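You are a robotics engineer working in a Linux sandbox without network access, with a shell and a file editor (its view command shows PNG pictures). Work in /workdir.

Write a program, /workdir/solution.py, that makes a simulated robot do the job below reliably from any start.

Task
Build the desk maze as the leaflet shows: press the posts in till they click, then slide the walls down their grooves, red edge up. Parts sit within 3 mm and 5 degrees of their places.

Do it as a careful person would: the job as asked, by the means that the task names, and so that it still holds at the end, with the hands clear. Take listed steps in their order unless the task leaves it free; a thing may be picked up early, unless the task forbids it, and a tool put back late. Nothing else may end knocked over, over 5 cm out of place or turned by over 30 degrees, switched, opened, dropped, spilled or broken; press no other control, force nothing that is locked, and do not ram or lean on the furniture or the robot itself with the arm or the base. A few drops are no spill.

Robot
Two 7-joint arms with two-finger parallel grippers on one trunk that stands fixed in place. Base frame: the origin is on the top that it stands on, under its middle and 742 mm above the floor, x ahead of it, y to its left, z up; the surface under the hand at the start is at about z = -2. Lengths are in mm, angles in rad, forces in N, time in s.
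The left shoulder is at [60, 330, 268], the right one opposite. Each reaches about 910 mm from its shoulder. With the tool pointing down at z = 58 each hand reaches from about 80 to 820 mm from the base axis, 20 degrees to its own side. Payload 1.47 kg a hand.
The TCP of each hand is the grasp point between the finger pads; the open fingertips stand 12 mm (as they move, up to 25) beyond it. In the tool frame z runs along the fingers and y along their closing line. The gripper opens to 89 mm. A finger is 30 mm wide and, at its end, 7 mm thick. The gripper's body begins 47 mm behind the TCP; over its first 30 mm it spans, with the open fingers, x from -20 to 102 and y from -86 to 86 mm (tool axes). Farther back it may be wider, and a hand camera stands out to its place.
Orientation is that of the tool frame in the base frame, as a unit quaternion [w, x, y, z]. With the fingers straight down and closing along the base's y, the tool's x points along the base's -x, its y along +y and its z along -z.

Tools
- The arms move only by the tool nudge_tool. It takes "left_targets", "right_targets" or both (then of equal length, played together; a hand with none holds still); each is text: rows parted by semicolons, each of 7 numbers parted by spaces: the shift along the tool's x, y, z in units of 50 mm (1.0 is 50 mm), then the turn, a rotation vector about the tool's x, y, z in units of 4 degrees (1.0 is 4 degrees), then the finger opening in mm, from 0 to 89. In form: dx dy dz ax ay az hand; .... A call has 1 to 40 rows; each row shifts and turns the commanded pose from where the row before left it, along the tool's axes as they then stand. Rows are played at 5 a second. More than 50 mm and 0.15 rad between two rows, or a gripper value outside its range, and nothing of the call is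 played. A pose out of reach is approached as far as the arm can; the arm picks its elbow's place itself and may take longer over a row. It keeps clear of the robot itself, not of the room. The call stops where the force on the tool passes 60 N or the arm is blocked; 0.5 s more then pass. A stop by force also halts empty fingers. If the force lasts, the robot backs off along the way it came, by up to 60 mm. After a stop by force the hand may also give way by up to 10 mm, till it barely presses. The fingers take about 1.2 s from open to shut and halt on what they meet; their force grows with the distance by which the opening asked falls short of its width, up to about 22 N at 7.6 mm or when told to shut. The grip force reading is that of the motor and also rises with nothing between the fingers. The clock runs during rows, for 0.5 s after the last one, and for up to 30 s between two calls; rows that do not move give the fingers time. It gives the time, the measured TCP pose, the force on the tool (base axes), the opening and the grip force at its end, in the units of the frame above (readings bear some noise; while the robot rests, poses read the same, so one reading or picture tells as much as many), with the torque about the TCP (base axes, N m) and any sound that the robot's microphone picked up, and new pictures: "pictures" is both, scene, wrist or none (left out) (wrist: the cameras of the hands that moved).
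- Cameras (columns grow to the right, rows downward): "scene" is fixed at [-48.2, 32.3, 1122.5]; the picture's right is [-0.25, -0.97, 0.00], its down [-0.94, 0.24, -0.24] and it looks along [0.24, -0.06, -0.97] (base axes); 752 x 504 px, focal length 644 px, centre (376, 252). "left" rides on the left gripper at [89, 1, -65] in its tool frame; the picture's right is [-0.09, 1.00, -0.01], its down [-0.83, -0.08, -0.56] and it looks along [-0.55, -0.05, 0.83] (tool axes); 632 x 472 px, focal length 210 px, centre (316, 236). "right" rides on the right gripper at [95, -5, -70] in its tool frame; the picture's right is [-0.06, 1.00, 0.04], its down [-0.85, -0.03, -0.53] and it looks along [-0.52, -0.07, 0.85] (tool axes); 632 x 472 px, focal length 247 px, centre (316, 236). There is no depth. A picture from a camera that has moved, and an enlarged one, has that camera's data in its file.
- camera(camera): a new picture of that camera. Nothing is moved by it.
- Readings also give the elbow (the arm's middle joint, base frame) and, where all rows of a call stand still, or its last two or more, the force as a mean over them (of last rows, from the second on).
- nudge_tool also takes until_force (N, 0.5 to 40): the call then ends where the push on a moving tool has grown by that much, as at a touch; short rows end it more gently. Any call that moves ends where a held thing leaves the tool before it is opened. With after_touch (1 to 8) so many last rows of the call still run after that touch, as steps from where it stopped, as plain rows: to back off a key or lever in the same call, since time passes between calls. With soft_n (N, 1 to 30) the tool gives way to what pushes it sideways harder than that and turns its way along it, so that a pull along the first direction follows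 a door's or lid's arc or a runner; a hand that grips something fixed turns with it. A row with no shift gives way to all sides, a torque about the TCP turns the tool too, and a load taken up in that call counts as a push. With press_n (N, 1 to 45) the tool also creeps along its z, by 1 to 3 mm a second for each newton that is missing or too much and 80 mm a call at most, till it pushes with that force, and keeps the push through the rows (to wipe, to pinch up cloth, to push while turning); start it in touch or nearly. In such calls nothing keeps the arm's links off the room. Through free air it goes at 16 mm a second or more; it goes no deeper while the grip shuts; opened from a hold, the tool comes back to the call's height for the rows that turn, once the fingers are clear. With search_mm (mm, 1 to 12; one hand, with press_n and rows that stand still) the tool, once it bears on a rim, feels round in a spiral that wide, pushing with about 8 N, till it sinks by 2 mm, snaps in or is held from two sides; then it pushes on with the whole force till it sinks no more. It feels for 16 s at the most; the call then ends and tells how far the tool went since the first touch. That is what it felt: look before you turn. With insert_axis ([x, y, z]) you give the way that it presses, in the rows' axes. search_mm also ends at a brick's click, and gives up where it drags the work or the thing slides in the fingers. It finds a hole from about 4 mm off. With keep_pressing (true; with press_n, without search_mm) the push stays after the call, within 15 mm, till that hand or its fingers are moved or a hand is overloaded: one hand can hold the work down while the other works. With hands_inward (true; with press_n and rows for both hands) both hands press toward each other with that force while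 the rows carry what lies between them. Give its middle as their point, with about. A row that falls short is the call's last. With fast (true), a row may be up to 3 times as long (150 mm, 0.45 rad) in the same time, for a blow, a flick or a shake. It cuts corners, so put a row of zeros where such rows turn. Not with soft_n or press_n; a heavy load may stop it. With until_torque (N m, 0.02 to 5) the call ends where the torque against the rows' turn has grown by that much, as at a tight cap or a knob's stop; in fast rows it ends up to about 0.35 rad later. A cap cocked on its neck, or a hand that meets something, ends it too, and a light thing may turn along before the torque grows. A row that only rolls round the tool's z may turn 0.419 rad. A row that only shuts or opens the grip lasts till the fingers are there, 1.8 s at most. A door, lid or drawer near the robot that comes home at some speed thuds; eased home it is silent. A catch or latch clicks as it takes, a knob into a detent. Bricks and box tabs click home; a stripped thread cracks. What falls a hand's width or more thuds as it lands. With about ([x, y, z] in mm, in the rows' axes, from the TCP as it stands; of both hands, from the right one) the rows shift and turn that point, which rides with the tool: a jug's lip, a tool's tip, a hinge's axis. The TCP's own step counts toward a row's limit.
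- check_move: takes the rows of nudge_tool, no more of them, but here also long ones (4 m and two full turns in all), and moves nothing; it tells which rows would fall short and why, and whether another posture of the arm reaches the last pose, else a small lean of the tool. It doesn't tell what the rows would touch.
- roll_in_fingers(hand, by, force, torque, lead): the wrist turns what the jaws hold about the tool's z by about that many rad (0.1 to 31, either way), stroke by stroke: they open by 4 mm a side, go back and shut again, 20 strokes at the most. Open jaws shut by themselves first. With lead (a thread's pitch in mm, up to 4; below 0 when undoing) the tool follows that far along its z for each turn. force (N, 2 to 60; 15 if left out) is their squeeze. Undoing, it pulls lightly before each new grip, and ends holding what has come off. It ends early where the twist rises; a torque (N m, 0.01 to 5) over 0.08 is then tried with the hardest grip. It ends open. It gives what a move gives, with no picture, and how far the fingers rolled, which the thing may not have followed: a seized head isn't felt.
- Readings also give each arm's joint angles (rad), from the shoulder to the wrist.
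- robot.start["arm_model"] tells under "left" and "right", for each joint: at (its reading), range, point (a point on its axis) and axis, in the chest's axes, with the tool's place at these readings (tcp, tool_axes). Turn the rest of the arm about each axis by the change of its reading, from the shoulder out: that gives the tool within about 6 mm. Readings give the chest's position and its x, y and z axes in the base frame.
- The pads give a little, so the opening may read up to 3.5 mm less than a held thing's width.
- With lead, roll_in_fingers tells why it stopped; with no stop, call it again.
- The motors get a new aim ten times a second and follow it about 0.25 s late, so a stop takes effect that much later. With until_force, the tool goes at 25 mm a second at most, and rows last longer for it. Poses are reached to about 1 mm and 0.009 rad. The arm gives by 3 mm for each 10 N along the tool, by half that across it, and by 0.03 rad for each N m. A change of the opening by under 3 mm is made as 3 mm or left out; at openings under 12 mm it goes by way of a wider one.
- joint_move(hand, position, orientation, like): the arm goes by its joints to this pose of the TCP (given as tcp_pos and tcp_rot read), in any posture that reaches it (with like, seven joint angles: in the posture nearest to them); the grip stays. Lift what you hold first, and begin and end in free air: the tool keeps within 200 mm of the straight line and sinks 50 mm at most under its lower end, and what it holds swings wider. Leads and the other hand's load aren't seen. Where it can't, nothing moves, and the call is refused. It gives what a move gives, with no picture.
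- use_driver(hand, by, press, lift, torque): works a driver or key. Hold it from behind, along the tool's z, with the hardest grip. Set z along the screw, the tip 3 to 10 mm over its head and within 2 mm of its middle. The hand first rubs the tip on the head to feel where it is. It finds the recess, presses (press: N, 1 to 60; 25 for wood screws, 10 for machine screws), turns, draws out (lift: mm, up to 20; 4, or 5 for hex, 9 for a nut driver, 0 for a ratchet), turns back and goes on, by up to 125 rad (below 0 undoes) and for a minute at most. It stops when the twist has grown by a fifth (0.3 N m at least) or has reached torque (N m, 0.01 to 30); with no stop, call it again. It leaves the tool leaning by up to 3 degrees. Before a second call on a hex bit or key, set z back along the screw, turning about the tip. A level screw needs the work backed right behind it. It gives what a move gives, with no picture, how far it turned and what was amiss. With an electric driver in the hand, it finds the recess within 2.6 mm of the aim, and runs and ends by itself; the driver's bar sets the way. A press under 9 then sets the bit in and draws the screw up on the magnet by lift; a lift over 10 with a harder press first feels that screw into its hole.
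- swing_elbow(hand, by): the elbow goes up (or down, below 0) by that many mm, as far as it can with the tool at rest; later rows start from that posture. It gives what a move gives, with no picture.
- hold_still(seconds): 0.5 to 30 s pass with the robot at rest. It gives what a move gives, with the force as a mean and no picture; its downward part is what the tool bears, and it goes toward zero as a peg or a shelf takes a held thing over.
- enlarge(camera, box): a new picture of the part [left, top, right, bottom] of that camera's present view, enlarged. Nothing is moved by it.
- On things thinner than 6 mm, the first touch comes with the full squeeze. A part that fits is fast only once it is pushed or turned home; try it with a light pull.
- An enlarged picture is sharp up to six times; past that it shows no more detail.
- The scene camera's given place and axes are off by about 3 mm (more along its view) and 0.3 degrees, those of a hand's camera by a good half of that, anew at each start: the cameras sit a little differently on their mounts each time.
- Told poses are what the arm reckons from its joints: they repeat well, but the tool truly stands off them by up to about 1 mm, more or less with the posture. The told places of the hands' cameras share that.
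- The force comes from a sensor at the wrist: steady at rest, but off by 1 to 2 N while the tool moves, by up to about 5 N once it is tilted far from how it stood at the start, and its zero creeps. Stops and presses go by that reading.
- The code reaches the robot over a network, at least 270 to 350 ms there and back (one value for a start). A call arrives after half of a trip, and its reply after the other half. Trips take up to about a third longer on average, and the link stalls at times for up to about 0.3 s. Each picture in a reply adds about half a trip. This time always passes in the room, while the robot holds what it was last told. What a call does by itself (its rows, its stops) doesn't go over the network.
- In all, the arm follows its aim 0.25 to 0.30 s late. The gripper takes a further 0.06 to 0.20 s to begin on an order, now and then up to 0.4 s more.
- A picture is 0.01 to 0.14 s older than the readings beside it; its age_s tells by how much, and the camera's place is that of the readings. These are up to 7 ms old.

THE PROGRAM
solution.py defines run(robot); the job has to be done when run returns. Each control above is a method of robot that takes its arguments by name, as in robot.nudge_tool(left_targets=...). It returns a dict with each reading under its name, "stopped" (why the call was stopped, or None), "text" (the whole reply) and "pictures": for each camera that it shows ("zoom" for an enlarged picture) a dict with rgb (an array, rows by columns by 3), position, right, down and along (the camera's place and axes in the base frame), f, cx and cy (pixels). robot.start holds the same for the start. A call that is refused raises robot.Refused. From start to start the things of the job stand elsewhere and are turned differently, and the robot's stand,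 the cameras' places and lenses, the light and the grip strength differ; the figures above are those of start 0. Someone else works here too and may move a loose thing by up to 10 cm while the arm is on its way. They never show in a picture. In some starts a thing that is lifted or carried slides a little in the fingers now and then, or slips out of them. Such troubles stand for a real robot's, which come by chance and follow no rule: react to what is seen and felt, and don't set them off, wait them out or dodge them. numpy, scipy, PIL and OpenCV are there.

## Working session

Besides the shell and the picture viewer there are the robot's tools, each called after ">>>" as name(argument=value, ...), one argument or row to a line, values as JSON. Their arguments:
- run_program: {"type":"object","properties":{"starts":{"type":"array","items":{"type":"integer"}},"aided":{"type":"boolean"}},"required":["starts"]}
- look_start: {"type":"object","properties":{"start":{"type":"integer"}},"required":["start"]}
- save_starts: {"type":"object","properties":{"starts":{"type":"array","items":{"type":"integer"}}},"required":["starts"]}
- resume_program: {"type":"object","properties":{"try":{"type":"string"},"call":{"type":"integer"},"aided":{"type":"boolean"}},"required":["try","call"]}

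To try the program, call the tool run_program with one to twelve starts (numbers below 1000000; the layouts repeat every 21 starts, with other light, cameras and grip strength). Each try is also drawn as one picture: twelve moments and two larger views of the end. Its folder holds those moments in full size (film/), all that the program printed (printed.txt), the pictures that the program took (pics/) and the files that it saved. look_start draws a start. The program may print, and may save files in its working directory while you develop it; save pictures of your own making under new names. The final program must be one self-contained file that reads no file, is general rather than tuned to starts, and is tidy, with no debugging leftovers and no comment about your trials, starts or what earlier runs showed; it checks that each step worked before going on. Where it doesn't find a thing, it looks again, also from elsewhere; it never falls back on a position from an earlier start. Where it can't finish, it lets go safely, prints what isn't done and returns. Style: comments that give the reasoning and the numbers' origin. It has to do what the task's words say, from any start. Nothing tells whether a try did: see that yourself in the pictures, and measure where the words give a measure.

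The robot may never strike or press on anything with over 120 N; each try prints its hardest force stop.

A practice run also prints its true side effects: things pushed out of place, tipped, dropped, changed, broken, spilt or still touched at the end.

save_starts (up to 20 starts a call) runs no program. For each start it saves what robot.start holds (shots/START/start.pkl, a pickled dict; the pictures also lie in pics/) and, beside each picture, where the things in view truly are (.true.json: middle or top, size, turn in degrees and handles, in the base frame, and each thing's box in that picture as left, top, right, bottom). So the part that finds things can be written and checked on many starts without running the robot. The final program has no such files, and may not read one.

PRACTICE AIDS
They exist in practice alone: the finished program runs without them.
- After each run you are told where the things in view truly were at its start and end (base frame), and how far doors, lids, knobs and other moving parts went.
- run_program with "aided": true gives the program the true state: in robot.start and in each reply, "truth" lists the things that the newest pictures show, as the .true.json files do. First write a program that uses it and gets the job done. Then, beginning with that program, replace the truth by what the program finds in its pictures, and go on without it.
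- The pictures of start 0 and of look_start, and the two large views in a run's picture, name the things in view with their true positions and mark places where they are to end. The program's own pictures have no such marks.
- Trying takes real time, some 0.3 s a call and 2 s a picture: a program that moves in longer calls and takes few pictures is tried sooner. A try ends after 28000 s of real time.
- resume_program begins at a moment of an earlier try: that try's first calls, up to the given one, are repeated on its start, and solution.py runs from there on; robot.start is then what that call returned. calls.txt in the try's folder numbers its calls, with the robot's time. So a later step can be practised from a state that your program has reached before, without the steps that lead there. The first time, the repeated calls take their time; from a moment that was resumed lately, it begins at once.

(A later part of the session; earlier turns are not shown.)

```bash
cd /workdir; cat src/p7*.py
```

```text
# --------------------------------------------------------------------------- planning

# A way for an arm to get to a tool pose: straight down from `hover`, where its posture
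# is `joints`, while the other arm stands in its resting place number `rest`.
Approach = collections.namedtuple("Approach", "cost arm tool hover joints rest")

# A grasp on a part as it lies: whether by its ends instead of its sides, half turns of the
# hand, its lean along the pads, the angle by which the pads have to turn the part square,
# how far off the middle, and the gap beside each finger.
Grasp = collections.namedtuple("Grasp", "endwise flip lean askew offset gap")


def upright(frame):
    """Which axis of a pose stands most upright."""
    return np.abs(frame[2, :3]).argmax()


def alike(a, b, within=0.5):
    """Whether two poses are turned about the same."""
    return np.linalg.norm(rotation_vector(inverse(a) @ b)) < within


def squared(shape, held):
    """A part's pose in the hand once the pads have turned it square and centred it."""
    closing = np.abs(held[1, :3]).argmax()
    normal = held[:3, closing] * np.sign(held[1, closing])
    spin = unit(np.cross(normal, (0, 1, 0))) * np.arccos(min(normal[1], 1))
    held = swung(held, (0, 0, fingertip(WIDTH) - 9), spin)
    return shift(y=-apply(held, shape.bounds.mean(0))[1]) @ held


def grasp_pose(part, grasp):
    """The tool's pose and opening for a grasp; then the part's width and pose in the hand."""
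    frame, bounds, size = part.frame, part.shape.bounds, part.shape.size
    thin, long = sorted({0, 1, 2} - {upright(frame)}, key=lambda k: size[k])
    closing, along = (long, thin) if grasp.endwise else (thin, long)
    point = frame[:3, 3] + grasp.offset * frame[:3, along] + bounds[:, closing].mean() * frame[:3, closing]
    # The fingers reach 18 mm down a tall part, and to just over the foot of a low one.
    half = np.abs(frame[2, :3]) @ (bounds[1] * (np.arange(3) != long))
    point[2] += max(half - 18, 1.2 - half + 15 * abs(np.sin(grasp.lean)))
    tool = downward(point, bearing(frame[:, closing]) + (grasp.flip - 0.5) * np.pi, grasp.lean)
    # Taken askew, a standing part tips into line with the pads, and a lying one swivels.
    tool = swung(tool, point + 9 * UP, grasp.askew * (frame[:3, along] if upright(frame) == 2 else UP))
    slant = np.arccos(min(abs(tool[:, 1] @ frame[:, closing]), 1))
    opening = size[closing] + 30 * np.tan(slant) + 2 * grasp.gap
    tool = tool @ shift(z=-fingertip(max(size[closing], 18)))
    return tool, min(opening, WIDE), size[closing], squared(part.shape, inverse(tool) @ frame)


def grasps(part):
    """The grasps worth trying on a part: [(cost, Grasp)]."""
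    standing = upright(part.frame) == 2
    # A part that lies is taken at one end, which leaves room for the other hand.
    offsets = {("wall", True): (0, 10, -10, 20, -20, 32, -32, 42, -42), ("wall", False): (30, -30, 38, -38, 15, -15, 0),
               ("post", True): (0,), ("post", False): (-15, -19, -12, -8, 0, 15)}[part.shape.kind, standing]
    holds = [(False, offset, abs(offset - offsets[0]) / 60) for offset in offsets]
    if part.shape.kind == "post" and not standing:
        holds += [(True, offset, 1.0) for offset in (0, 11, -11)]
    leans = np.array([0, 8, -8, 15, -15, 25, -25, 35, -35, 43, -43]) * DEG
    skews = np.array([0, 12, -12, 24, -24]) * DEG
    return [(cost + abs(lean) * (3 if standing else 7) + 10 * abs(askew) + (GAP - gap) / 6,
             Grasp(endwise, flip, lean, askew, offset, gap))
            for (endwise, offset, cost), flip, lean, askew, gap
            in itertools.product(holds, (0, 1), leans, skews, (GAP, 3.0))]


def purchase(shape, held, width):
    """The area, in square mm, that a pad has in common with the side of the part's body."""
    x, z = np.mgrid[-14.5:15, -24.5:0]
    points = apply(inverse(held), np.stack([x, 0 * x, z + fingertip(width)], -1))
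    return (np.abs(points) < shape.bounds[1]).all(-1).sum()


def handovers(shape, held, width):
    """Grips from the red side for a second hand: [(cost, its pose in the first hand's frame)]."""
    giver = hand_solids(np.eye(4), width + 2 * GAP) + finger_solids(np.eye(4), width)
    depths, offsets, rolls = (((15, 12, 9), (0, 5, -5), 4) if shape.kind == "post"
                              else ((18,), (0, 10, -10, 20, -20), 2))
    options = []
    for depth, offset, roll in itertools.product(depths, offsets, range(rolls)):
        taker = (held @ turn(z=roll * 2 * np.pi / rolls) @ shift(offset, 0, shape.bounds[1, 2] - depth)
                 @ turn(y=np.pi) @ shift(z=-fingertip(WIDTH)))
        if -0.85 < taker[2, 2] < 0.75:  # the hands meet at 40 to 150 degrees
            opened = hand_solids(taker, np.ptp(shape.bounds[:, 1]) + 2 * GAP)
            if clearance(giver, opened[:4] + [grown(solid, 5) for solid in opened[4:]]) > 2.5:
                options.append(((depths[0] - depth) / 4 + abs(offset) / 15 + 1 - abs(taker[1, 1]), taker))
    return sorted(options, key=lambda option: option[0])


def fit_to_build(shape, held):
    """Whether a part is held from its red side and squarely enough to be put in."""
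    lean, offset = (17 * DEG, 23) if shape.kind == "wall" else (35 * DEG, 25)
    return held[2, 2] < -np.cos(lean) and abs(held[0, 3]) < offset


class Planner:
    """Chooses grasps and postures that keep the arms clear of the desk and of each other."""

    def __init__(self, arms):
        self.arms = arms
        self.desk = None
        self.passing_costs = {}
        self.rests = {hand: [] for hand in HANDS}  # (tool, joints)
        self.resting = {hand: [] for hand in HANDS}  # the arm's solids there, with the berth that the robot keeps
        for hand, outward in itertools.product(HANDS, np.array([15, 45, 75]) * DEG):
            chain = arms[hand].chain
            place = apply(shift(*chain.shoulder[:2]) @ turn(z=SIDE[hand] * outward), (250, 0, 300))
            tool = downward(place, SIDE[hand] * (outward - 105 * DEG))
            joints = chain.posture(tool)
            self.rests[hand].append((tool, joints))
            self.resting[hand].append([grown(solid, 25) for solid in sum(chain.links(joints), hand_solids(tool, WIDE))])

    def approach(self, arm, tool, opening, lift=None, limit=np.inf):
        """The cheapest Approach to a tool pose, or None if none costs less than `limit`."""
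        desk = self.desk
        hover = shift(z=desk.board.table + HOVER - tool[2, 3] if lift is None else lift) @ tool
        moving = hand_solids(tool, opening) + hand_solids(hover, opening)
        room = [clearance(moving, desk.stand) - 13]  # the robot keeps its hands some 15 mm off its own body
        low = arm.chain.posture(tool) if room[0] > 0 else None
        high = None if low is None else arm.chain.solve(hover, low)
        if high is None:
            return None
        for joints, place in ((low, tool), (high, hover)):
            upper, lower = arm.chain.links(joints)
            room += [clearance(hand_solids(place, opening), upper) - 13, clearance(lower, desk.stand) - 4]
            moving += lower
        room = min(*room, clearance(moving, [desk.leaflet, *desk.back]) + 5)
        # Tight places, a twisted upper arm and joints near their limits are best avoided.
        strain = max(12 - room, 0) / 3 + abs(low[2]) + 2 * max(abs(low[6]) - 2.7, 0) + max(1.6 - low[3], 0)
        best = None
        for rest, other in enumerate(self.resting[OTHER[arm.hand]]):
            if room <= 0 or strain + 0.3 * rest >= limit:
                break
            spare = clearance(moving, other)
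            cost = strain + 0.3 * rest + (30 - spare) / 7
            if spare > 0 and cost < limit:
                best, limit = Approach(cost, arm, tool, hover, high, rest), cost
        return best

    def finger_cost(self, part, tool, opening):
        """What speaks against lowering the open hand over a part; infinite if it would touch."""
        desk = self.desk
        things = desk.things(but=part)
        hand = hand_solids(tool, opening)
        if clearance(hand, things) < 0.3:
            return np.inf
        on_table = desk.level(part.frame[:3, 3]) == desk.board.table
        tips = apply(tool, [(x, side * (opening / 2 + y), fingertip(opening))
                            for x in range(-16, 17, 4) for side in (-1, 1) for y in (2, 5, 8)])
        clutter = 1 - desk.mat.bare(tips).mean() if on_table and tips[:, 2].min() < desk.board.z - 4 else 0
        return max(5 - clearance(hand, things[2 - on_table:]), 0) / 2 + 3 * clutter

    def pick(self, part, limit, hovering=False):
        """The cheapest way under `limit` to take a part, as (Approach, Grasp), or None.

        If an arm is `hovering` over the part already, its present posture is favoured.
        """
        choices = []
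        for hand, (cost, grasp) in itertools.product(HANDS, grasps(part)):
            far = np.linalg.norm(part.frame[:2, 3] - self.arms[hand].chain.shoulder[:2]) / 500
            failed = sum(part.failures[trait] for trait in (hand, *enumerate(grasp), (hand, grasp)))
            choices.append((cost + far + failed, hand, grasp))
        best = None
        for cost, hand, grasp in sorted(choices):
            if cost >= limit:
                break
            tool, opening, width, held = grasp_pose(part, grasp)
            cost += max(120 / (purchase(part.shape, held, width) + 1) - 1, 0) ** 2 * 4
            cost += self.finger_cost(part, tool, opening) if cost < limit else 0
            if cost < limit and not fit_to_build(part.shape, held):
                # It needs the other hand or, failing that, has to be set down and taken anew.
                key = part.shape.kind, tuple(np.round(held[:3] * (10, 10, 10, 1)).flat)
                if key not in self.passing_costs:
                    self.passing_costs[key] = min([4, *(extra for extra, _ in handovers(part.shape, held, width))])
                cost += self.passing_costs[key]
            way = self.approach(self.arms[hand], tool, opening, limit=limit - cost) if cost < limit else None
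            cost += way.cost + 1.2 * (hovering and not way.arm.stands_like(way.joints)) if way else np.inf
            if cost < limit:
                best, limit = (way._replace(cost=cost), grasp), cost - 0.1
        return best

    def escapes(self, part):
        """Straight ways by which a part can slide, if possible to where it can be grasped: [(cost, number, way)]."""
        desk = self.desk
        on_table = int(desk.level(part.frame[:3, 3]) == desk.board.table)
        things = desk.things(but=part)[1:] + desk.stand
        core = grown(part.solid, -2.5)[1]  # so thinned, it touches neither what it rests on nor what it leans against
        tightest = min(clearance([(part.frame, core)], things), 0) - 0.5
        plain = [grasp for cost, grasp in grasps(part) if cost < 1.1 and grasp.gap == GAP and not grasp.lean]
        ways = []
        for number in range(24):
            step, cost = desk.board.frame[:3, :3] @ rotation((0, 0, number * 15 * DEG))[:, 0] * 15, 0
            for way in np.outer(range(1, 28), step):
                moved = Part(part.shape, shift(*way) @ part.frame)
                if clearance([(moved.frame, core)], things) < tightest:
                    break
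                # Where the mat has never been seen bare, something may stand that must not be pushed.
                cost += 1 + 12 * on_table * (~desk.mat.bare(apply(moved.frame, corners(core)))).mean()
                room = max(clearance(hand_solids(*grasp_pose(moved, grasp)[:2]), things[1 - on_table:])
                           for grasp in plain)
                ways.append((cost + 10 * part.failures[number] + 60 * (room < 1) - min(room, 12) / 2, number, way))
        return sorted(ways, key=lambda way: way[0])

    def dragging(self, part):
        """For a part that cannot be grasped: (Approach of shut fingertips onto its top, where to drag it), or None."""
        things = self.desk.things(but=part)[1:]
        top = part.frame[:3, 3] + UP * (part.shape.bounds[1] / np.abs(part.frame[2, :3]).clip(0.01)).min()
        headings = [bearing(axis) + k * np.pi / 2 for k in range(4)
                    for axis in (part.frame[:, part.shape.size.argmax()], self.desk.board.frame[:, 0])]
        tools = [downward(top, heading, lean) @ shift(z=-fingertip(0))
                 for lean in (0, 0.3, -0.3, 0.6, -0.6) for heading in headings]
        firsts = [self.approach(arm, tool, 0, limit=3) for tool in tools for arm in self.arms.values()
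                  if clearance(hand_solids(tool, 0), things) > 0]
        for (_, number, way), first in itertools.product(self.escapes(part), filter(None, firsts)):
            swept = [solid for k in np.linspace(0, 1, 12) for solid in hand_solids(shift(*k * way) @ first.tool, 0)]
            if clearance(swept, things) > 0 and self.approach(first.arm, shift(*way) @ first.tool, 0, limit=3):
                part.failures[number] += 1  # should it take more drags, they go other ways
                return first._replace(rest=-1), way
        return None

    def placing(self, arm, place):
        """(Approach, the part's final pose) for putting in what the arm holds, or None."""
        kind, options = arm.part.shape.kind, []
        turns = 4 if kind == "post" else 2
        for k in range(turns if fit_to_build(arm.part.shape, arm.held) else 0):
            seat = self.desk.seat(kind, place) @ turn(z=k * 2 * np.pi / turns)
            tool = seat @ inverse(arm.held)
            way = self.approach(arm, tool, arm.width + 2 * GAP)
            if way and clearance(hand_solids(tool, arm.width + 2 * GAP), [self.desk.slab(), *self.desk.maze()]) > 1:
                options.append((way.cost + abs(way.joints[6] - arm.joints[6]) / 10, way, seat))
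        return min(options, key=lambda option: option[0])[1:] if options else None

    def meeting(self, giver):
        """Approaches of the giving and of the taking hand for a hand-over, or None.

        The hands lean toward each other over the board, where nothing tall stands.
        """
        taker, options = self.arms[OTHER[giver.hand]], []
        for extra, relative in handovers(giver.part.shape, giver.held, giver.width)[:4]:
            down, across = unit(relative[:3, 2] + UP), SIDE[giver.hand] * unit(relative[:3, 2] - UP)
            pair = pose(giver.held[:3, 3], np.column_stack([np.cross(down, across), across, -down]))
            height = HOVER + 60 * (relative[2, 2] < -0.6)  # nearly level hands need more room below
            for ahead, yaw in itertools.product((340, 300, 390), (0, 0.35, -0.35)):
                tool = shift(ahead, 0, self.desk.board.table + height) @ turn(z=yaw) @ inverse(pair)
                ways = (self.approach(giver, tool, giver.width, 0),
                        self.approach(taker, tool @ relative @ shift(z=-STAND_OFF), WIDTH + 2 * GAP, 0))
                both = hand_solids(tool, giver.width) + hand_solids(tool @ relative, WIDTH)
                if all(ways) and clearance(both, self.desk.things()) > 8:
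                    options.append((extra + abs(yaw) + ways[0].cost + ways[1].cost, ways))
        return min(options, key=lambda option: option[0])[1] if options else None

    def viewpoint(self, point, height, heading):
        """An Approach from which an empty hand sees a point, facing near `heading`; or None."""
        hands = sorted(HANDS, key=lambda hand: -SIDE[hand] * point[1])
        for back, swerve, hand in itertools.product((0, 90, 180), (0, 1, -1, 2, -2, 3), hands):
            arm = self.arms[hand]
            tool = downward((*point[:2], self.desk.board.table + height), heading + swerve) @ shift(x=back)
            arm.lens.frame = tool @ arm.bracket
            if not arm.part and arm.lens.shows(point, [self.desk.leaflet, *self.desk.stand], border=40).all():
                way = self.approach(arm, tool, WIDE, 0, limit=1.3)
                if way:
                    return way
        return None

    def route(self, arm, tool, joints):
        """How high to lift before and after a move by the joints: (start, end, the end's joints)."""
        things, ends, routes = self.desk.things(), [(arm.tool, arm.joints), (tool, joints)], []
        for height in self.desk.board.table + HOVER + np.arange(0, 181, 45):
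            for k, (frame, posture) in enumerate(ends):
                lifted = shift(z=max(height - frame[2, 3], 0)) @ frame
                if (posture := arm.chain.solve(lifted, posture)) is not None:
                    ends[k] = lifted, posture
            (start, first), (end, last) = ends
            room = [clearance(arm.solids(arm.chain.forward(between)[0]), things)
                    for between in np.linspace(first, last, 20)]
            if min(room) > min(20, room[0] - 2, room[-1] - 2):
                return start, end, last
            if min(room) > 5:
                routes.append((start, end, last))
        if not routes:
            raise Trouble(f"the {arm.hand} arm has no clear way")
        return routes[-1]

    def free_spot(self, arm):
        """An Approach for setting the held part down level on bare mat, with room around it."""
        desk, shape = self.desk, arm.part.shape
        top = -np.eye(3)[upright(arm.held)] * np.sign(arm.held[2, upright(arm.held)])
        level = np.array([np.roll(top, 1), np.cross(top, np.roll(top, 1)), top])
        if shape.kind == "post" and top[2]:  # aslant, so that it keels over between the pads
            level = (downward((0, 0, 0), 0, -0.6) @ arm.held)[:3, :3]
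        height = -(corners(shape.bounds) @ level[2]).min()
        room = ndimage.distance_transform_edt(ndimage.binary_closing(desk.mat.seen, iterations=2)) * Mat.STEP
        spots = []
        for cell in np.argwhere(room[::15, ::15] > 45) * 15:
            point = apply(desk.mat.plane, [*(cell[::-1] * Mat.STEP - Mat.HALF), height])
            reach = min(np.linalg.norm(point[:2] - other.chain.shoulder[:2]) for other in self.arms.values())
            if 300 < reach < 520 and point[0] > 150:
                spots.append((np.linalg.norm(point - arm.tool[:3, 3]) - 8 * min(room[tuple(cell)], 70), *point))
        for (_, *point), yaw in itertools.product(sorted(spots), np.arange(4) * np.pi / 2):
            frame = shift(*point) @ turn(z=yaw) @ pose(axes=level)
            tool = frame @ inverse(arm.held)
            if clearance(arm.solids(tool, arm.width + 2 * GAP), desk.things()[1:]) > 20:
                way = self.approach(arm, tool, arm.width + 2 * GAP, limit=1.3)
                if way:
                    return way
        raise Trouble("there is no free spot on the table")
```

```bash
cd /workdir; sed -n 1,330p src/p8*.py
```

```text
# ---------------------------------------------------------------------------- the job

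# Places from which to search the table, to either side of the board and in its axes.
SEARCH_GRID = (70, -20), (110, 150), (330, 60), (300, -140), (130, -220), (500, 120), (500, -140)


class Builder:
    """Carries out the job step by step, looking and feeling as it goes."""

    def __init__(self, robot):
        self.arms = {hand: Arm(robot, hand) for hand in HANDS}
        self.planner = Planner(self.arms)
        self.desk = None
        self.plan = []
        self.losses = []  # places near which a part was last known to be
        self.searches = self.sweeps = 0  # of single places, and of the whole table in vain
        self.let_downs = []  # poses of suspects that were no parts
        self.unchecked = None  # (arm, pose) of a part that is going in, or has just gone in
        self.went_home = False  # whether that part was heard or felt to go home

    # Getting about

    def travel(self, arm, tool, joints):
        """Bring a hand to a pose in free air."""
        near = arm.stands_like(joints, 0.3) and apart(arm.tool, tool) < 40
        if self.desk is None:  # before the survey the hands stay high
            arm.swing(tool, joints)
        elif near:
            arm.glide(tool)
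        else:
            start, end, last = self.planner.route(arm, tool, joints)
            if start[2, 3] > arm.tool[2, 3] + 5:
                arm.rise(start[2, 3] - arm.tool[2, 3])
            arm.swing(end, last)
            if end[2, 3] > tool[2, 3] + 1:
                arm.glide(tool)

    def rest(self, arm, number=0):
        tool, joints = self.planner.rests[arm.hand][number]
        if not arm.stands_like(joints, 0.3) or np.linalg.norm((tool - arm.tool)[:3, 3]) > 10:
            self.travel(arm, tool, joints)

    def go(self, way):
        self.rest(self.arms[OTHER[way.arm.hand]], way.rest)
        self.travel(way.arm, way.hover, way.joints)

    def look_from(self, arm, tool):
        """A picture from a pose well above the table, or None if the arm cannot get there."""
        joints = arm.chain.posture(tool)
        if joints is None:
            return None
        self.travel(arm, tool, joints)
        return arm.look()

    # Finding things

    def survey(self):
        """Find the board, calibrate the cameras on it, and take note of all else."""
        for arm in self.arms.values():
            arm.grip(WIDE)
            if arm.tool[2, 3] < 290:
                arm.rise(300 - arm.tool[2, 3])
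            self.rest(arm)
        views, board = [], None
        # Each hand looks over its half of the table, inward and outward; then again from elsewhere.
        for ahead, height in ((300, 300), (350, 260), (320, 340)):
            for hand, arm in self.arms.items():
                for aside, heading in ((430, -90), (200, -90), (380, 100)):
                    tool = downward((ahead, SIDE[hand] * aside, height), SIDE[hand] * heading * DEG)
                    views += filter(None, [self.look_from(arm, tool)])
                self.rest(arm)
            sightings = [(find_board(view, BOARD_THICK), view) for view in views]
            sightings = [(apart(guess.frame, view.frame), guess) for guess, view in sightings if guess]
            if sightings:
                board = min(sightings, key=lambda sighting: sighting[0])[1]
                break
        if board is None:
            raise Trouble("the board is not to be found")
        board = self.retry(lambda attempt: self.calibrate(board, views, attempt))
        self.desk = self.planner.desk = Desk(board, [arm.chain.shoulder for arm in self.arms.values()], views)
        for view in views:
            self.desk.notice(view, view.on_level(view.centre, view.eye[2] / 2), 380)
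        self.plan = self.retry(self.read_leaflet)

    @staticmethod
    def retry(step, attempts=4):
        for attempt in range(attempts - 1):
            try:
                return step(attempt)
            except Trouble as trouble:
                print(f"Looking again: {trouble}")
        return step(attempts - 1)

    def calibrate(self, board, views, attempt):
        """Each hand sees the board from three places and feels its height; all views are then mended."""
        close, touched = [], {}
        for hand, arm in self.arms.items():
            self.rest(self.arms[OTHER[hand]])
            heading = bearing(board.frame[:3, 3] - arm.chain.shoulder) + SIDE[hand] * (0.8 + 0.1 * attempt)
            for along, about in ((-90, 0), (90, 0), (0, np.pi)):
                place = apply(board.frame, (SIDE[hand] * along, -10, 160 + 15 * attempt))
                close += filter(None, [self.look_from(arm, downward(place, heading + about))])
            arm.grip(30)
            arm.rise(board.z + fingertip(30) + 22 - arm.tool[2, 3])
            if arm.touch_down(50, force=3.0, step=2.0) < 2:
                raise Trouble("the board is not to be felt")
            touched[hand] = arm.told[2, 3] - fingertip(30)
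            arm.opening = WIDE
            arm.rise(200)
        board, corrections = calibrate(close, board, touched)
        views += close
        for hand, arm in self.arms.items():
            arm.offset, arm.mount = corrections[hand]
        for view in views:
            view.frame = corrections[view.hand][0] @ view.told @ corrections[view.hand][1]
        log("board", board.numbers, touched, [(a.offset[:3, 3], a.mount[:3, 3]) for a in self.arms.values()])
        return board

    def read_leaflet(self, attempt):
        """The walls of the leaflet's plan, in the order of its steps."""
        sheet, bounds = self.desk.leaflet
        arm = self.arms[HANDS[(attempt + 1) % 2]]
        self.rest(self.arms[OTHER[arm.hand]])
        place = self.desk.board.frame @ shift(70 - 25 * attempt, 70, 250)
        self.look_from(arm, downward(place[:3, 3], self.desk.board.yaw + np.pi / 2, -0.55))
        middle = bounds.mean(0)
        for across, up in ((1, 0), (0, 0), (1, 1), (0, 1)):  # quarter by quarter, till the plan shows
            quarter = box((middle[0], bounds[across, 0]), (middle[1], bounds[up, 1]), 0)
            try:
                walls = read_plan(arm.look(apply(sheet, corners(quarter))), sheet)
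            except Trouble:
                continue
            if all(edge in walls for edge in EDGES if leaflet_step(edge) > 3):  # a maze is closed all round
                log("plan", [w for w in walls if leaflet_step(w) == 3])
                return sorted(walls, key=leaflet_step)
        raise Trouble("the leaflet's plan is not to be read")

    def look_over(self, point, height=230):
        """Bring a camera over a place on the table, from another side than last time; returns its arm or None."""
        self.searches += 1
        way = self.planner.viewpoint(point, height, 2.4 * self.searches)
        if way:
            self.go(way)
            way.arm.grip(WIDE)
        return way and way.arm

    def search(self, kind, point):
        """Look for parts around a place. While one is missing, all that is white gets a closer look."""
        desk, point = self.desk, np.r_[point[:2], self.desk.board.table]
        arm = self.look_over(point)
        if arm is None:
            return
        view = arm.look()
        desk.notice(view, point, 260)
        needed = len(NODES if kind == "post" else self.plan) - len(desk.built[kind])
        log("search", kind, point, needed, len(desk.parts(kind)), [f[:2, 3] for f in desk.suspects(view, kind, point)], pic=(view, desk.shapes[kind], pose(point), _dump(self)))
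        suspects = [frame for frame in desk.suspects(view, kind, point)
                    if sum(apart(frame, other) < 12 for other in self.let_downs) < 2 + self.sweeps]
        for frame in suspects[:4]:
            if len(desk.parts(kind)) < needed or desk.level(frame[:3, 3]) == desk.board.z:
                part = Part(desk.shapes[kind], frame)
                if self.examine(arm, part):
                    desk.loose.append(part)
                else:
                    self.let_downs.append(frame)

    def find_board_again(self):
        """Measure the board's place anew by its posts' red tops, in case it has been pushed."""
        old = self.desk.board
        arm = self.look_over(old.frame[:3, 3], 260)
        view = arm and arm.look()
        guess = view and find_board(view, old.z)
        guess = Board(*guess.numbers[:4], old.scale) if guess else old
        tops = [(node, find_mark(view, guess, node, True)) for node in self.desk.built["post"] if view]
        tops = [(node, top) for node, top in tops if top is not None]
        if len(tops) >= 3:
            def placed(x):
                return Board(x[0], x[1], old.z, x[2], old.scale)

            self.desk.board = placed(least_squares(
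                lambda x: np.ravel([(placed(x).at(node)[:3, 3] - top)[:2] for node, top in tops]),
                guess.numbers[[0, 1, 3]], loss="soft_l1").x)
            log("board again", self.desk.board.numbers)

    def examine(self, arm, part):
        """Find a part's exact pose in an enlarged picture; returns whether it is there."""
        desk, shape = self.desk, part.shape
        view = arm.look(apply(part.frame, corners(grown(part.solid, 8 + shape.size.max() / 5)[1])))
        others = desk.things(but=part)[2:]
        frame, share = locate_part(view, shape, part.frame, desk.levels_near(part.frame), others + desk.stand)
        log("examine", shape.kind, frame[:3, 3], (frame - part.frame)[:3, 3], frame[2, :3], share, pic=(view, shape, frame, part.frame, np.eye(4), desk.levels_near(part.frame), others + desk.stand))
        # One camera tells distance poorly, so what is in line with a known part of this kind is that part.
        twins = [unit(other[:3, 3] - view.eye) for other, bounds in others if bounds is shape.bounds]
        if (share < FITS or view.shows(apply(frame, shape.points), others + desk.stand).mean() < 0.4
                or clearance([(frame, shape.bounds)], others) < -8
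                or any(np.linalg.norm(np.cross(ray, frame[:3, 3] - view.eye)) < 7 for ray in twins)):
            return False
        part.frame, part.distance = frame, 0.0
        return True

    def confirm(self, arm, part):
        """Measure a part's pose from close by, or strike it off the list."""
        if not (arm and self.examine(arm, part)):
            self.desk.loose.remove(part)
            self.desk.dismissed.append(part.frame)
            self.losses.append(part.frame[:3, 3])
            raise Trouble(f"there is no {part.shape.kind} where one was seen")

    def inspect(self, arm, also=(), too_high=None):
        """Measure how the part sits in the hand, in a picture that shows the points `also` too.

        One camera tells distance poorly. A touch that has shown the part to be lower
        than thought by `too_high` settles it.
        """
        shape, tool = arm.part.shape, arm.tool
        guess, axes, spread = tool @ arm.held, tool[:3, :3], (1.4, 1.4, 1.4, 0.005, 0.02, 0.01)
        view = arm.look([*apply(guess, corners(grown(arm.part.solid, 7)[1])), *also])
        ray = unit(guess[:3, 3] - view.eye)
        if too_high is not None:
            guess, spread = shift(*(-too_high * ray / ray[2])) @ guess, (3, 1.4, 0.1, 0.005, 0.08, 0.01)
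            axes = np.column_stack([np.cross(tool[:3, 1], UP), tool[:3, 1], UP])
        frame, share = fit_part(view, shape, [guess], axes, spread)
        log("inspect", shape.kind, (inverse(tool) @ frame - arm.held)[:3, 3], rotation_vector(inverse(tool) @ frame @ inverse(arm.held)) / DEG, share, pic=(view, shape, frame, guess, tool))
        if too_high is None and share < 0.75:  # it may have slid or turned between the pads
            guesses = [nudged(guess, axes, np.r_[depth * ray @ axes * (1, 0, 1), 0, pitch, 0])
                       for depth in (0, -8, 8) for pitch in np.arange(-36, 37, 6) * DEG]
            slid, support = fit_part(view, shape, guesses, axes, (16, 1.4, 16, 0.005, 0.1, 0.01), tries=3)
            if support > share + 0.1:
                frame, share = slid, support
                log("SLID", shape.kind, (inverse(tool) @ frame - arm.held)[:3, 3], rotation_vector(inverse(tool) @ frame @ inverse(arm.held)) / DEG, share, pic=(view, shape, frame, guess, tool))
        if share < 0.45:
            raise Trouble(f"the {shape.kind} in the {arm.hand} hand is not to be made out")
        arm.held = inverse(tool) @ frame
        return view

    def around(self, node):
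        """Points that frame a socket, or the top of the post in it."""
        return apply(self.desk.board.at(node, HEIGHT * (node in self.desk.built["post"])), corners(box(28, 28, 0)))

    def sight(self, view, node):
        """How far a socket, or the post in it, is from where it should be."""
        mark = find_mark(view, self.desk.board, node, node in self.desk.built["post"])
        if mark is None:
            log("unseen", node, pic=(view, self.desk.shapes["post"], self.desk.seat("post", node)))
            raise Lost(f"the place {node} of the board is not to be seen")
        return (mark - self.desk.board.at(node)[:3, 3]) * (1, 1, 0)

    # Handling parts

    def choose(self, parts):
        """The part that is easiest to take: (part, Approach, Grasp), or None."""
        for limit in (3, 20):  # the awkward grasps are many, so they are weighed only when no easy one is left
            best = None
            for part in sorted(parts, key=lambda part: part.cost):
                choice = self.planner.pick(part, limit)
                part.cost = choice[0].cost if choice else max(part.cost, limit)
                if choice:
                    best, limit = (part, *choice), min(part.cost, 3)
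            if best:
                return best
        return None

    def drag(self, part):
        """Draw a part that is hemmed in toward the open, with the fingertips on its top."""
        dragging = self.planner.dragging(part)
        if dragging is None:
            self.desk.loose.sort(key=lambda other: other is part)  # the others go first
            raise Trouble(f"a {part.shape.kind} lies where no hand gets at it")
        way, by = dragging
        arm, legs = way.arm, int(np.linalg.norm(by) / 70) + 1
        log("drag", part.frame[:3, 3], by, arm.hand)
        self.go(way)
        arm.grip(0)
        arm.glide(shift(z=HEIGHT) @ way.tool, step=20)
        for _ in range(legs):  # the height is felt anew for each leg
            arm.touch_down(arm.tool[2, 3] - way.tool[2, 3] + 5, force=3.0, step=2.5)
            begin = arm.tool
            if begin[2, 3] > way.tool[2, 3] + 12:
                break
            arm.rise(-2)  # which makes some 5 N
            arm.glide(shift(*by / legs) @ arm.offset @ arm.aim, step=4.0, until_force=8.0)
            part.frame = shift(*(arm.tool - begin)[:2, 3]) @ part.frame
            log("dragged", (arm.tool - way.tool)[:3, 3], arm.force)
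            arm.rise(6)
            if apart(arm.tool, begin) < np.linalg.norm(by) / legs - 4:
                break
        arm.rise(way.hover[2, 3] - arm.tool[2, 3], step=20)
        arm.grip(WIDE)
        self.confirm(arm, part)

    def fetch(self, kind):
        """Pick up a part of this kind."""
        desk = self.desk
        places = list(apply(desk.mat.plane, [(side * x, y, 0) for x, y in SEARCH_GRID for side in (1, -1)]))
        while self.losses or not desk.parts(kind):
            if not (self.losses or places):
                desk.dismissed.clear()
                self.sweeps += 1
                raise Trouble(f"no {kind} is to be found")
            self.search(kind, (self.losses or places).pop(0))
        # What lies on the board would be in the way, so it goes first.
        parts = [part for part in desk.parts(kind) if desk.level(part.frame[:3, 3]) == desk.board.z]
        parts = parts or desk.parts(kind)
        choice = self.choose(parts)
        if choice is None:
            self.confirm(self.look_over(parts[0].frame[:3, 3], HOVER + 20), parts[0])
            choice = self.choose(parts[:1])
        if choice is None:
            return self.drag(parts[0])
        part, way, grasp = choice
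        for _ in range(3):  # a close look may call for another grasp, which needs its own look
            arm = way.arm
            log("fetch", kind, part.frame[:3, 3], arm.hand, way.cost, grasp, way.rest, way.joints)
            try:
                self.go(way)
                arm.grip(max(arm.opening, 50))
                desk.notice(arm.look(), part.frame[:3, 3], 130)
                self.confirm(arm, part)
                choice = self.planner.pick(part, 20, hovering=True)
                if choice is None:
                    raise Trouble(f"there is no room to grasp a {kind}")
                way, grasp = choice
                if way.arm is arm and arm.stands_like(way.joints):
                    return self.take(part, way, grasp)
            except Trouble:
                part.failures.update({arm.hand: 0.4, (arm.hand, grasp): 2, **dict.fromkeys(enumerate(grasp), 0.3)})
                raise
        raise Trouble(f"no grasp on a {kind} stands up to a second look")
```

```bash
cd /workdir; sed -n 330,610p src/p8*.py
```

```text
        raise Trouble(f"no grasp on a {kind} stands up to a second look")

    def take(self, part, way, grasp):
        arm = way.arm
        tool, opening, width, held = grasp_pose(part, grasp)
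        log("take", arm.hand, way.cost, grasp, way.rest)
        self.rest(self.arms[OTHER[arm.hand]], way.rest)
        arm.grip(opening)
        if not arm.reaches(tool):
            raise Trouble(f"the {arm.hand} hand cannot get down to a {part.shape.kind}")
        # Fast to just over the tallest things, then feeling the way down between them.
        arm.settle(shift(z=self.desk.level(part.frame[:3, 3]) + 1.1 * HEIGHT + 42 - tool[2, 3]) @ tool)
        short = arm.touch_down(arm.tool[2, 3] - tool[2, 3], force=4.0)
        if short > 3.5:
            part.distance = np.inf
            raise Trouble("the fingers came down on something")
        arm.grip(0)
        log("gripped", short, arm.width, width, (arm.tool - tool)[:3, 3])
        if not -3.5 < arm.width - width < 1.5:  # the pads give by up to 3.5 mm
            arm.grip(opening)
            part.distance = np.inf
            raise Trouble(f"the fingers have missed the {part.shape.kind}")
        self.desk.loose.remove(part)
        missed = (inverse(arm.tool) @ tool)[:3, 3]
        arm.part, arm.held = part, shift(missed[0], 0, missed[2]) @ held
        arm.rise(way.hover[2, 3] - arm.tool[2, 3], step=20)

    def hand_over(self, giver, ways):
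        taker = ways[1].arm
        self.travel(giver, ways[0].tool, ways[0].joints)
        self.inspect(giver)
        options = [giver.tool @ relative for _, relative in handovers(giver.part.shape, giver.held, giver.width)]
        target = next((tool for tool in options if alike(ways[1].tool, tool, 0.25)), None)
        if target is None:
            return  # the part has shifted so much that this has to be planned anew
        width = np.ptp(giver.part.shape.bounds[:, 1])
        taker.grip(width + 2 * GAP)
        self.travel(taker, target @ shift(z=-STAND_OFF), ways[1].joints)
        taker.glide(target @ shift(z=-22), step=12)
        taker.glide(target, step=4, until_force=5.0)
        if np.linalg.norm((taker.tool - target)[:3, 3]) > 2.5:
            taker.back_off()
            raise Trouble("the hands have touched")
        taker.grip(0)
        log("taken", taker.width, (inverse(target) @ taker.tool)[:3, 3], rotation_vector(inverse(target) @ taker.tool) / DEG)
        if not -3.5 < taker.width - width < 1.5:
            taker.grip(width + 2 * GAP)
            taker.back_off()
            raise Trouble("the second hand has missed the part")
        taker.part, taker.held = giver.part, squared(giver.part.shape, inverse(taker.tool) @ giver.tool @ giver.held)
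        giver.release()
        giver.back_off()

    def set_down(self, arm):
        """Put the held part on a free spot of the table."""
        way = self.planner.free_spot(arm)
        log("set down", way.tool[:3, 3])
        self.go(way)
        arm.glide(shift(z=25) @ way.tool)
        arm.touch_down(27, force=3.0, step=3.0)
        self.desk.loose.append(Part(arm.part.shape, way.tool @ arm.held))
        arm.release()
        arm.rise(way.hover[2, 3] - arm.tool[2, 3], step=20)

    def lower(self, arm, seat, rim):
        """Feel the held part down into its seat, `rim` mm deep. If it stays out, it is kept in hand.

        The joints' friction and the camera each leave it off by up to 1 mm, which is all
        the play that there is. Where it lands on the rim, the first of these errors is
        read off and mended, and the second is tried out.
        """
        self.unchecked, arm.clicked = (arm, seat), False
        arm.touch_down(arm.over(seat) + 2, force=4.0, step=2.5)
        log("lowered", (arm.tool @ arm.held - seat)[:3, 3] @ seat[:3, :3], arm.force)
        for trial in (0, 0.8, -0.8):
            if arm.over(seat) > rim - 2.5 and arm.width > WIDTH / 3:
                error = (arm.tool @ arm.held - seat)[:2, 3]
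                arm.glide(shift(*(trial * seat[:2, 0] - error), 4) @ arm.offset @ arm.aim, step=4.0)
                arm.touch_down(arm.over(seat) + 2, force=4.0, step=2.5)
                log("lowered again", trial, (arm.tool @ arm.held - seat)[:3, 3] @ seat[:3, :3], arm.force)
        if not arm.clicked and 2 < arm.over(seat) < HEIGHT - 8:  # it rubs in the grooves or on the peg's taper
            arm.touch_down(arm.over(seat) + 4, force=11.0, step=2.5)
            log("lowered harder", (arm.tool @ arm.held - seat)[:3, 3] @ seat[:3, :3], arm.force)
        if not arm.clicked and arm.over(seat) > min(rim / 2, 8):
            self.unchecked = None
            raise Trouble(f"the {arm.part.shape.kind} does not go down")

    def press_post(self, way, seat, node):
        """Press the held post into a socket till it clicks."""
        arm, peg = way.arm, PEG * self.desk.board.scale
        # With the peg on the board just behind the socket, one picture gives the exact way between them.
        behind = shift(*(12 * np.cross(way.tool[:3, 1], UP) + peg * UP)) @ seat
        arm.glide(shift(z=25) @ behind @ inverse(arm.held), step=20)
        view = self.inspect(arm, self.around(node))
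        if not alike(seat @ inverse(arm.held), way.tool, 0.1):
            raise Trouble("the post has turned in the fingers")
        self.sight(view, node)
        arm.glide(shift(z=8) @ behind @ inverse(arm.held), step=12)
        arm.touch_down(16, force=3.0, step=1.5)
        log("felt", arm.over(behind))
        if abs(arm.over(behind)) > 6:
            raise Trouble("the peg does not touch the board where it should")
        off = self.sight(self.inspect(arm, self.around(node), too_high=arm.over(behind)), node)
        log("socket", node, arm.hand, off)
        self.desk.follow(off)
        seat = shift(*off) @ seat
        arm.rise(10)
        arm.settle(shift(z=peg + 2) @ seat @ inverse(arm.held))
        log("settled", (arm.tool @ arm.held - seat)[:3, 3], rotation_vector(arm.tool @ arm.held @ inverse(seat)) / DEG)
        self.lower(arm, seat, peg)
        for force in (18.0, 30.0, 42.0):  # no harder than it takes, and not once the post slides in the fingers
            if not arm.clicked and arm.over(seat) > -3:
                arm.press(max(arm.over(seat), 0) + 3, force)
                log("pressed", force, arm.clicked, (arm.tool @ arm.held - seat)[:3, 3], arm.force)
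        self.went_home = arm.clicked
        arm.release()

    def slide_wall(self, way, seat, edge):
        """Slide the held wall down between two posts."""
        arm, board = way.arm, self.desk.board
        entry = shift(z=HEIGHT * board.scale + 2)
        # From 65 mm to the side the camera sees both posts past the wall and the fingers.
        aside = 65 * seat[:3, 1] * np.copysign(1, seat[:3, 1] @ (board.frame - seat)[:3, 3])
        arm.glide(shift(*(aside + 23 * UP)) @ entry @ way.tool, step=20)
        self.inspect(arm)
        if not alike(seat @ inverse(arm.held), way.tool, 0.1):
            raise Trouble("the wall has turned in the fingers")
        near, far = sorted(edge, key=lambda node: -board.at(node)[:, 3] @ way.tool[:, 0])
        offs = {node: self.sight(arm.look(self.around(node)), node) for node in edge}
        span = (board.at(far) - board.at(near))[:3, 3]
        seat = swung(seat, board.at(near)[:3, 3], np.cross(span, offs[far] - offs[near]) / (span @ span))
        log("tops", edge, arm.hand, offs[near], offs[far])

        def second_look():
            """The wall's near end and its post are close together now, unless the one hides the other."""
            view = self.inspect(arm, self.around(near))
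            view.screens.append((arm.tool @ arm.held, arm.part.shape.bounds))
            top = find_mark(view, board, near, True, reach=3.0)
            if top is not None:
                offs[near][:2] = top[:2] - board.at(near)[:2, 3]
            log("near", top is not None, offs[near])
            return shift(*offs[near]) @ entry @ seat @ inverse(arm.held)

        arm.settle(shift(*offs[near]) @ entry @ seat @ inverse(arm.held), second_look)
        self.desk.follow(offs[near])
        seat = shift(*offs[near]) @ seat
        log("settled", (arm.tool @ arm.held - seat)[:3, 3] @ seat[:3, :3], rotation_vector(arm.tool @ arm.held @ inverse(seat)) / DEG @ seat[:3, :3])
        self.lower(arm, seat, HEIGHT * board.scale)
        self.went_home = abs(arm.over(seat)) < 1.5
        arm.release()

    def sits_right(self, view, kind, place):
        """Whether a view shows a part's red top at its place; seen aslant, one that stands proud is off."""
        board = self.desk.board
        if kind == "post":
            top = find_mark(view, board, place, True)
            log("sits", None if top is None else top - board.at(place, HEIGHT)[:3, 3])
            return top is not None and apart(pose(top), board.at(place)) < 2
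        top = apply(self.desk.seat(kind, place), [board.scale * np.array([x, y, HEIGHT / 2])
                                                  for x in range(-38, 39, 4) for y in (-3, 0, 3)])
        columns, rows = view.project(top[view.shows(top)]).round().astype(int).T
        log("sits", len(rows), (redness(view.rgb[rows, columns]) > 0.35).mean())
        return len(rows) > 20 and (redness(view.rgb[rows, columns]) > 0.35).mean() > 0.9

    def push_home(self, arm, kind, seat):
        """Press on a part's top with shut fingertips; returns whether they feel it at its height."""
        arm.grip(0)
        top = seat[:3, 3] + UP * self.desk.shapes[kind].bounds[1, 2]
        tool = downward(top, bearing(-arm.tool[:, 0])) @ shift(z=-fingertip(0))
        arm.glide(shift(z=25) @ tool, step=15)
        height = arm.touch_down(30, force=3.0, step=2.0) - 5
        if height > -2:
            arm.press(height + 4, 42.0 if kind == "post" else 15.0)
            arm.rise(tool[2, 3] + max(height, 0) + 5 - (arm.offset @ arm.aim)[2, 3], step=10)
            height = arm.touch_down(arm.tool[2, 3] - tool[2, 3] + 5, force=3.0, step=2.0) - 5
        log("pushed", height)
        arm.rise(40)
        return abs(height) < 1.5

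    def check(self, kind, place):
        """See that the part just let go of is home; press it home if it is not."""
        arm, seat = self.unchecked
        arm.rise(self.desk.board.z + HEIGHT + 65 - arm.tool[2, 3], step=15)
        view = arm.look(apply(seat, corners(grown((seat, self.desk.shapes[kind].bounds), 8)[1])))
        home = self.went_home and self.sits_right(view, kind, place) or self.push_home(arm, kind, seat)
        self.unchecked, self.went_home = None, False
        if not home:
            self.losses.append(seat[:3, 3])
            raise Trouble(f"the {kind} has not gone home")
        self.desk.built[kind].append(place)

    def advance(self, kind, place):
        """Take the next step toward having a part at this place."""
        arm = next((arm for arm in self.arms.values() if arm.part), None)
        if self.unchecked:
            self.check(kind, place)
        elif arm is None:
            self.fetch(kind)
        elif arm.part.setbacks > 3:  # a new grip is worth a try
            self.set_down(arm)
        elif placing := self.planner.placing(arm, place):
            self.go(placing[0])
            (self.press_post if kind == "post" else self.slide_wall)(*placing, place)
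        elif meeting := self.planner.meeting(arm):
            self.rest(meeting[1].arm)
            self.hand_over(arm, meeting)
        else:
            self.set_down(arm)

    def recover(self):
        """After trouble: find out what the hands still hold, and lift them clear."""
        for arm in self.arms.values():
            if arm.part and self.unchecked:  # it may be fast in the board, which would come along
                arm.release()
            elif arm.part:
                arm.rise(0, rest=4)
                arm.part.setbacks += 1
                if arm.width < WIDTH / 3:
                    print(f"A {arm.part.shape.kind} has slipped out of the {arm.hand} hand.")
                    self.losses.append(arm.tool[:3, 3])
                    arm.release()
            if arm.tool[2, 3] < self.desk.board.table + HOVER - 20:
                arm.rise(self.desk.board.table + HOVER - arm.tool[2, 3], step=15)

    def put(self, kind, place):
        """Keep at it until a part of this kind sits at its place."""
        trouble, self.sweeps = None, 0
        for _ in range(50):
            try:
                if trouble:
                    self.recover()
                if isinstance(trouble, Lost):
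                    self.find_board_again()
                trouble = None
                self.advance(kind, place)
            except Trouble as error:
                trouble = error
                print(f"Trying again: {error}")
            if place in self.desk.built[kind]:
                log("BUILT", kind, place)
                return
            if self.sweeps > 3:
                break
        raise Trouble(f"the {kind} at {place} would not go in")

    def build(self):
        self.survey()
        for node in SOCKETS:
            self.put("post", node)
        self.desk.loose, self.let_downs = self.desk.parts("wall"), []  # what else was taken for a post is none
        for edge in self.plan:
            self.put("wall", edge)

    def finish(self):
        """Put down whatever is still held and take the hands away."""
        for arm in sorted(self.arms.values(), key=lambda arm: arm.part is None):
            try:
                if self.desk:
                    self.recover()
                if arm.part:
                    self.set_down(arm)
                self.rest(arm)
            except Trouble as trouble:
                print(f"The {arm.hand} hand stays where it is: {trouble}")


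def run(robot):
    builder = Builder(robot)
    try:
        builder.build()
        print("The maze is built.")
    except Trouble as trouble:
        built = builder.desk.built if builder.desk else {"post": [], "wall": []}
        print(f"Not finished: {trouble}.")
        print("Posts missing:", [node for node in SOCKETS if node not in built["post"]])
        print("Walls missing:", [edge for edge in builder.plan if edge not in built["wall"]] if builder.plan else "all")
    builder.finish()
```

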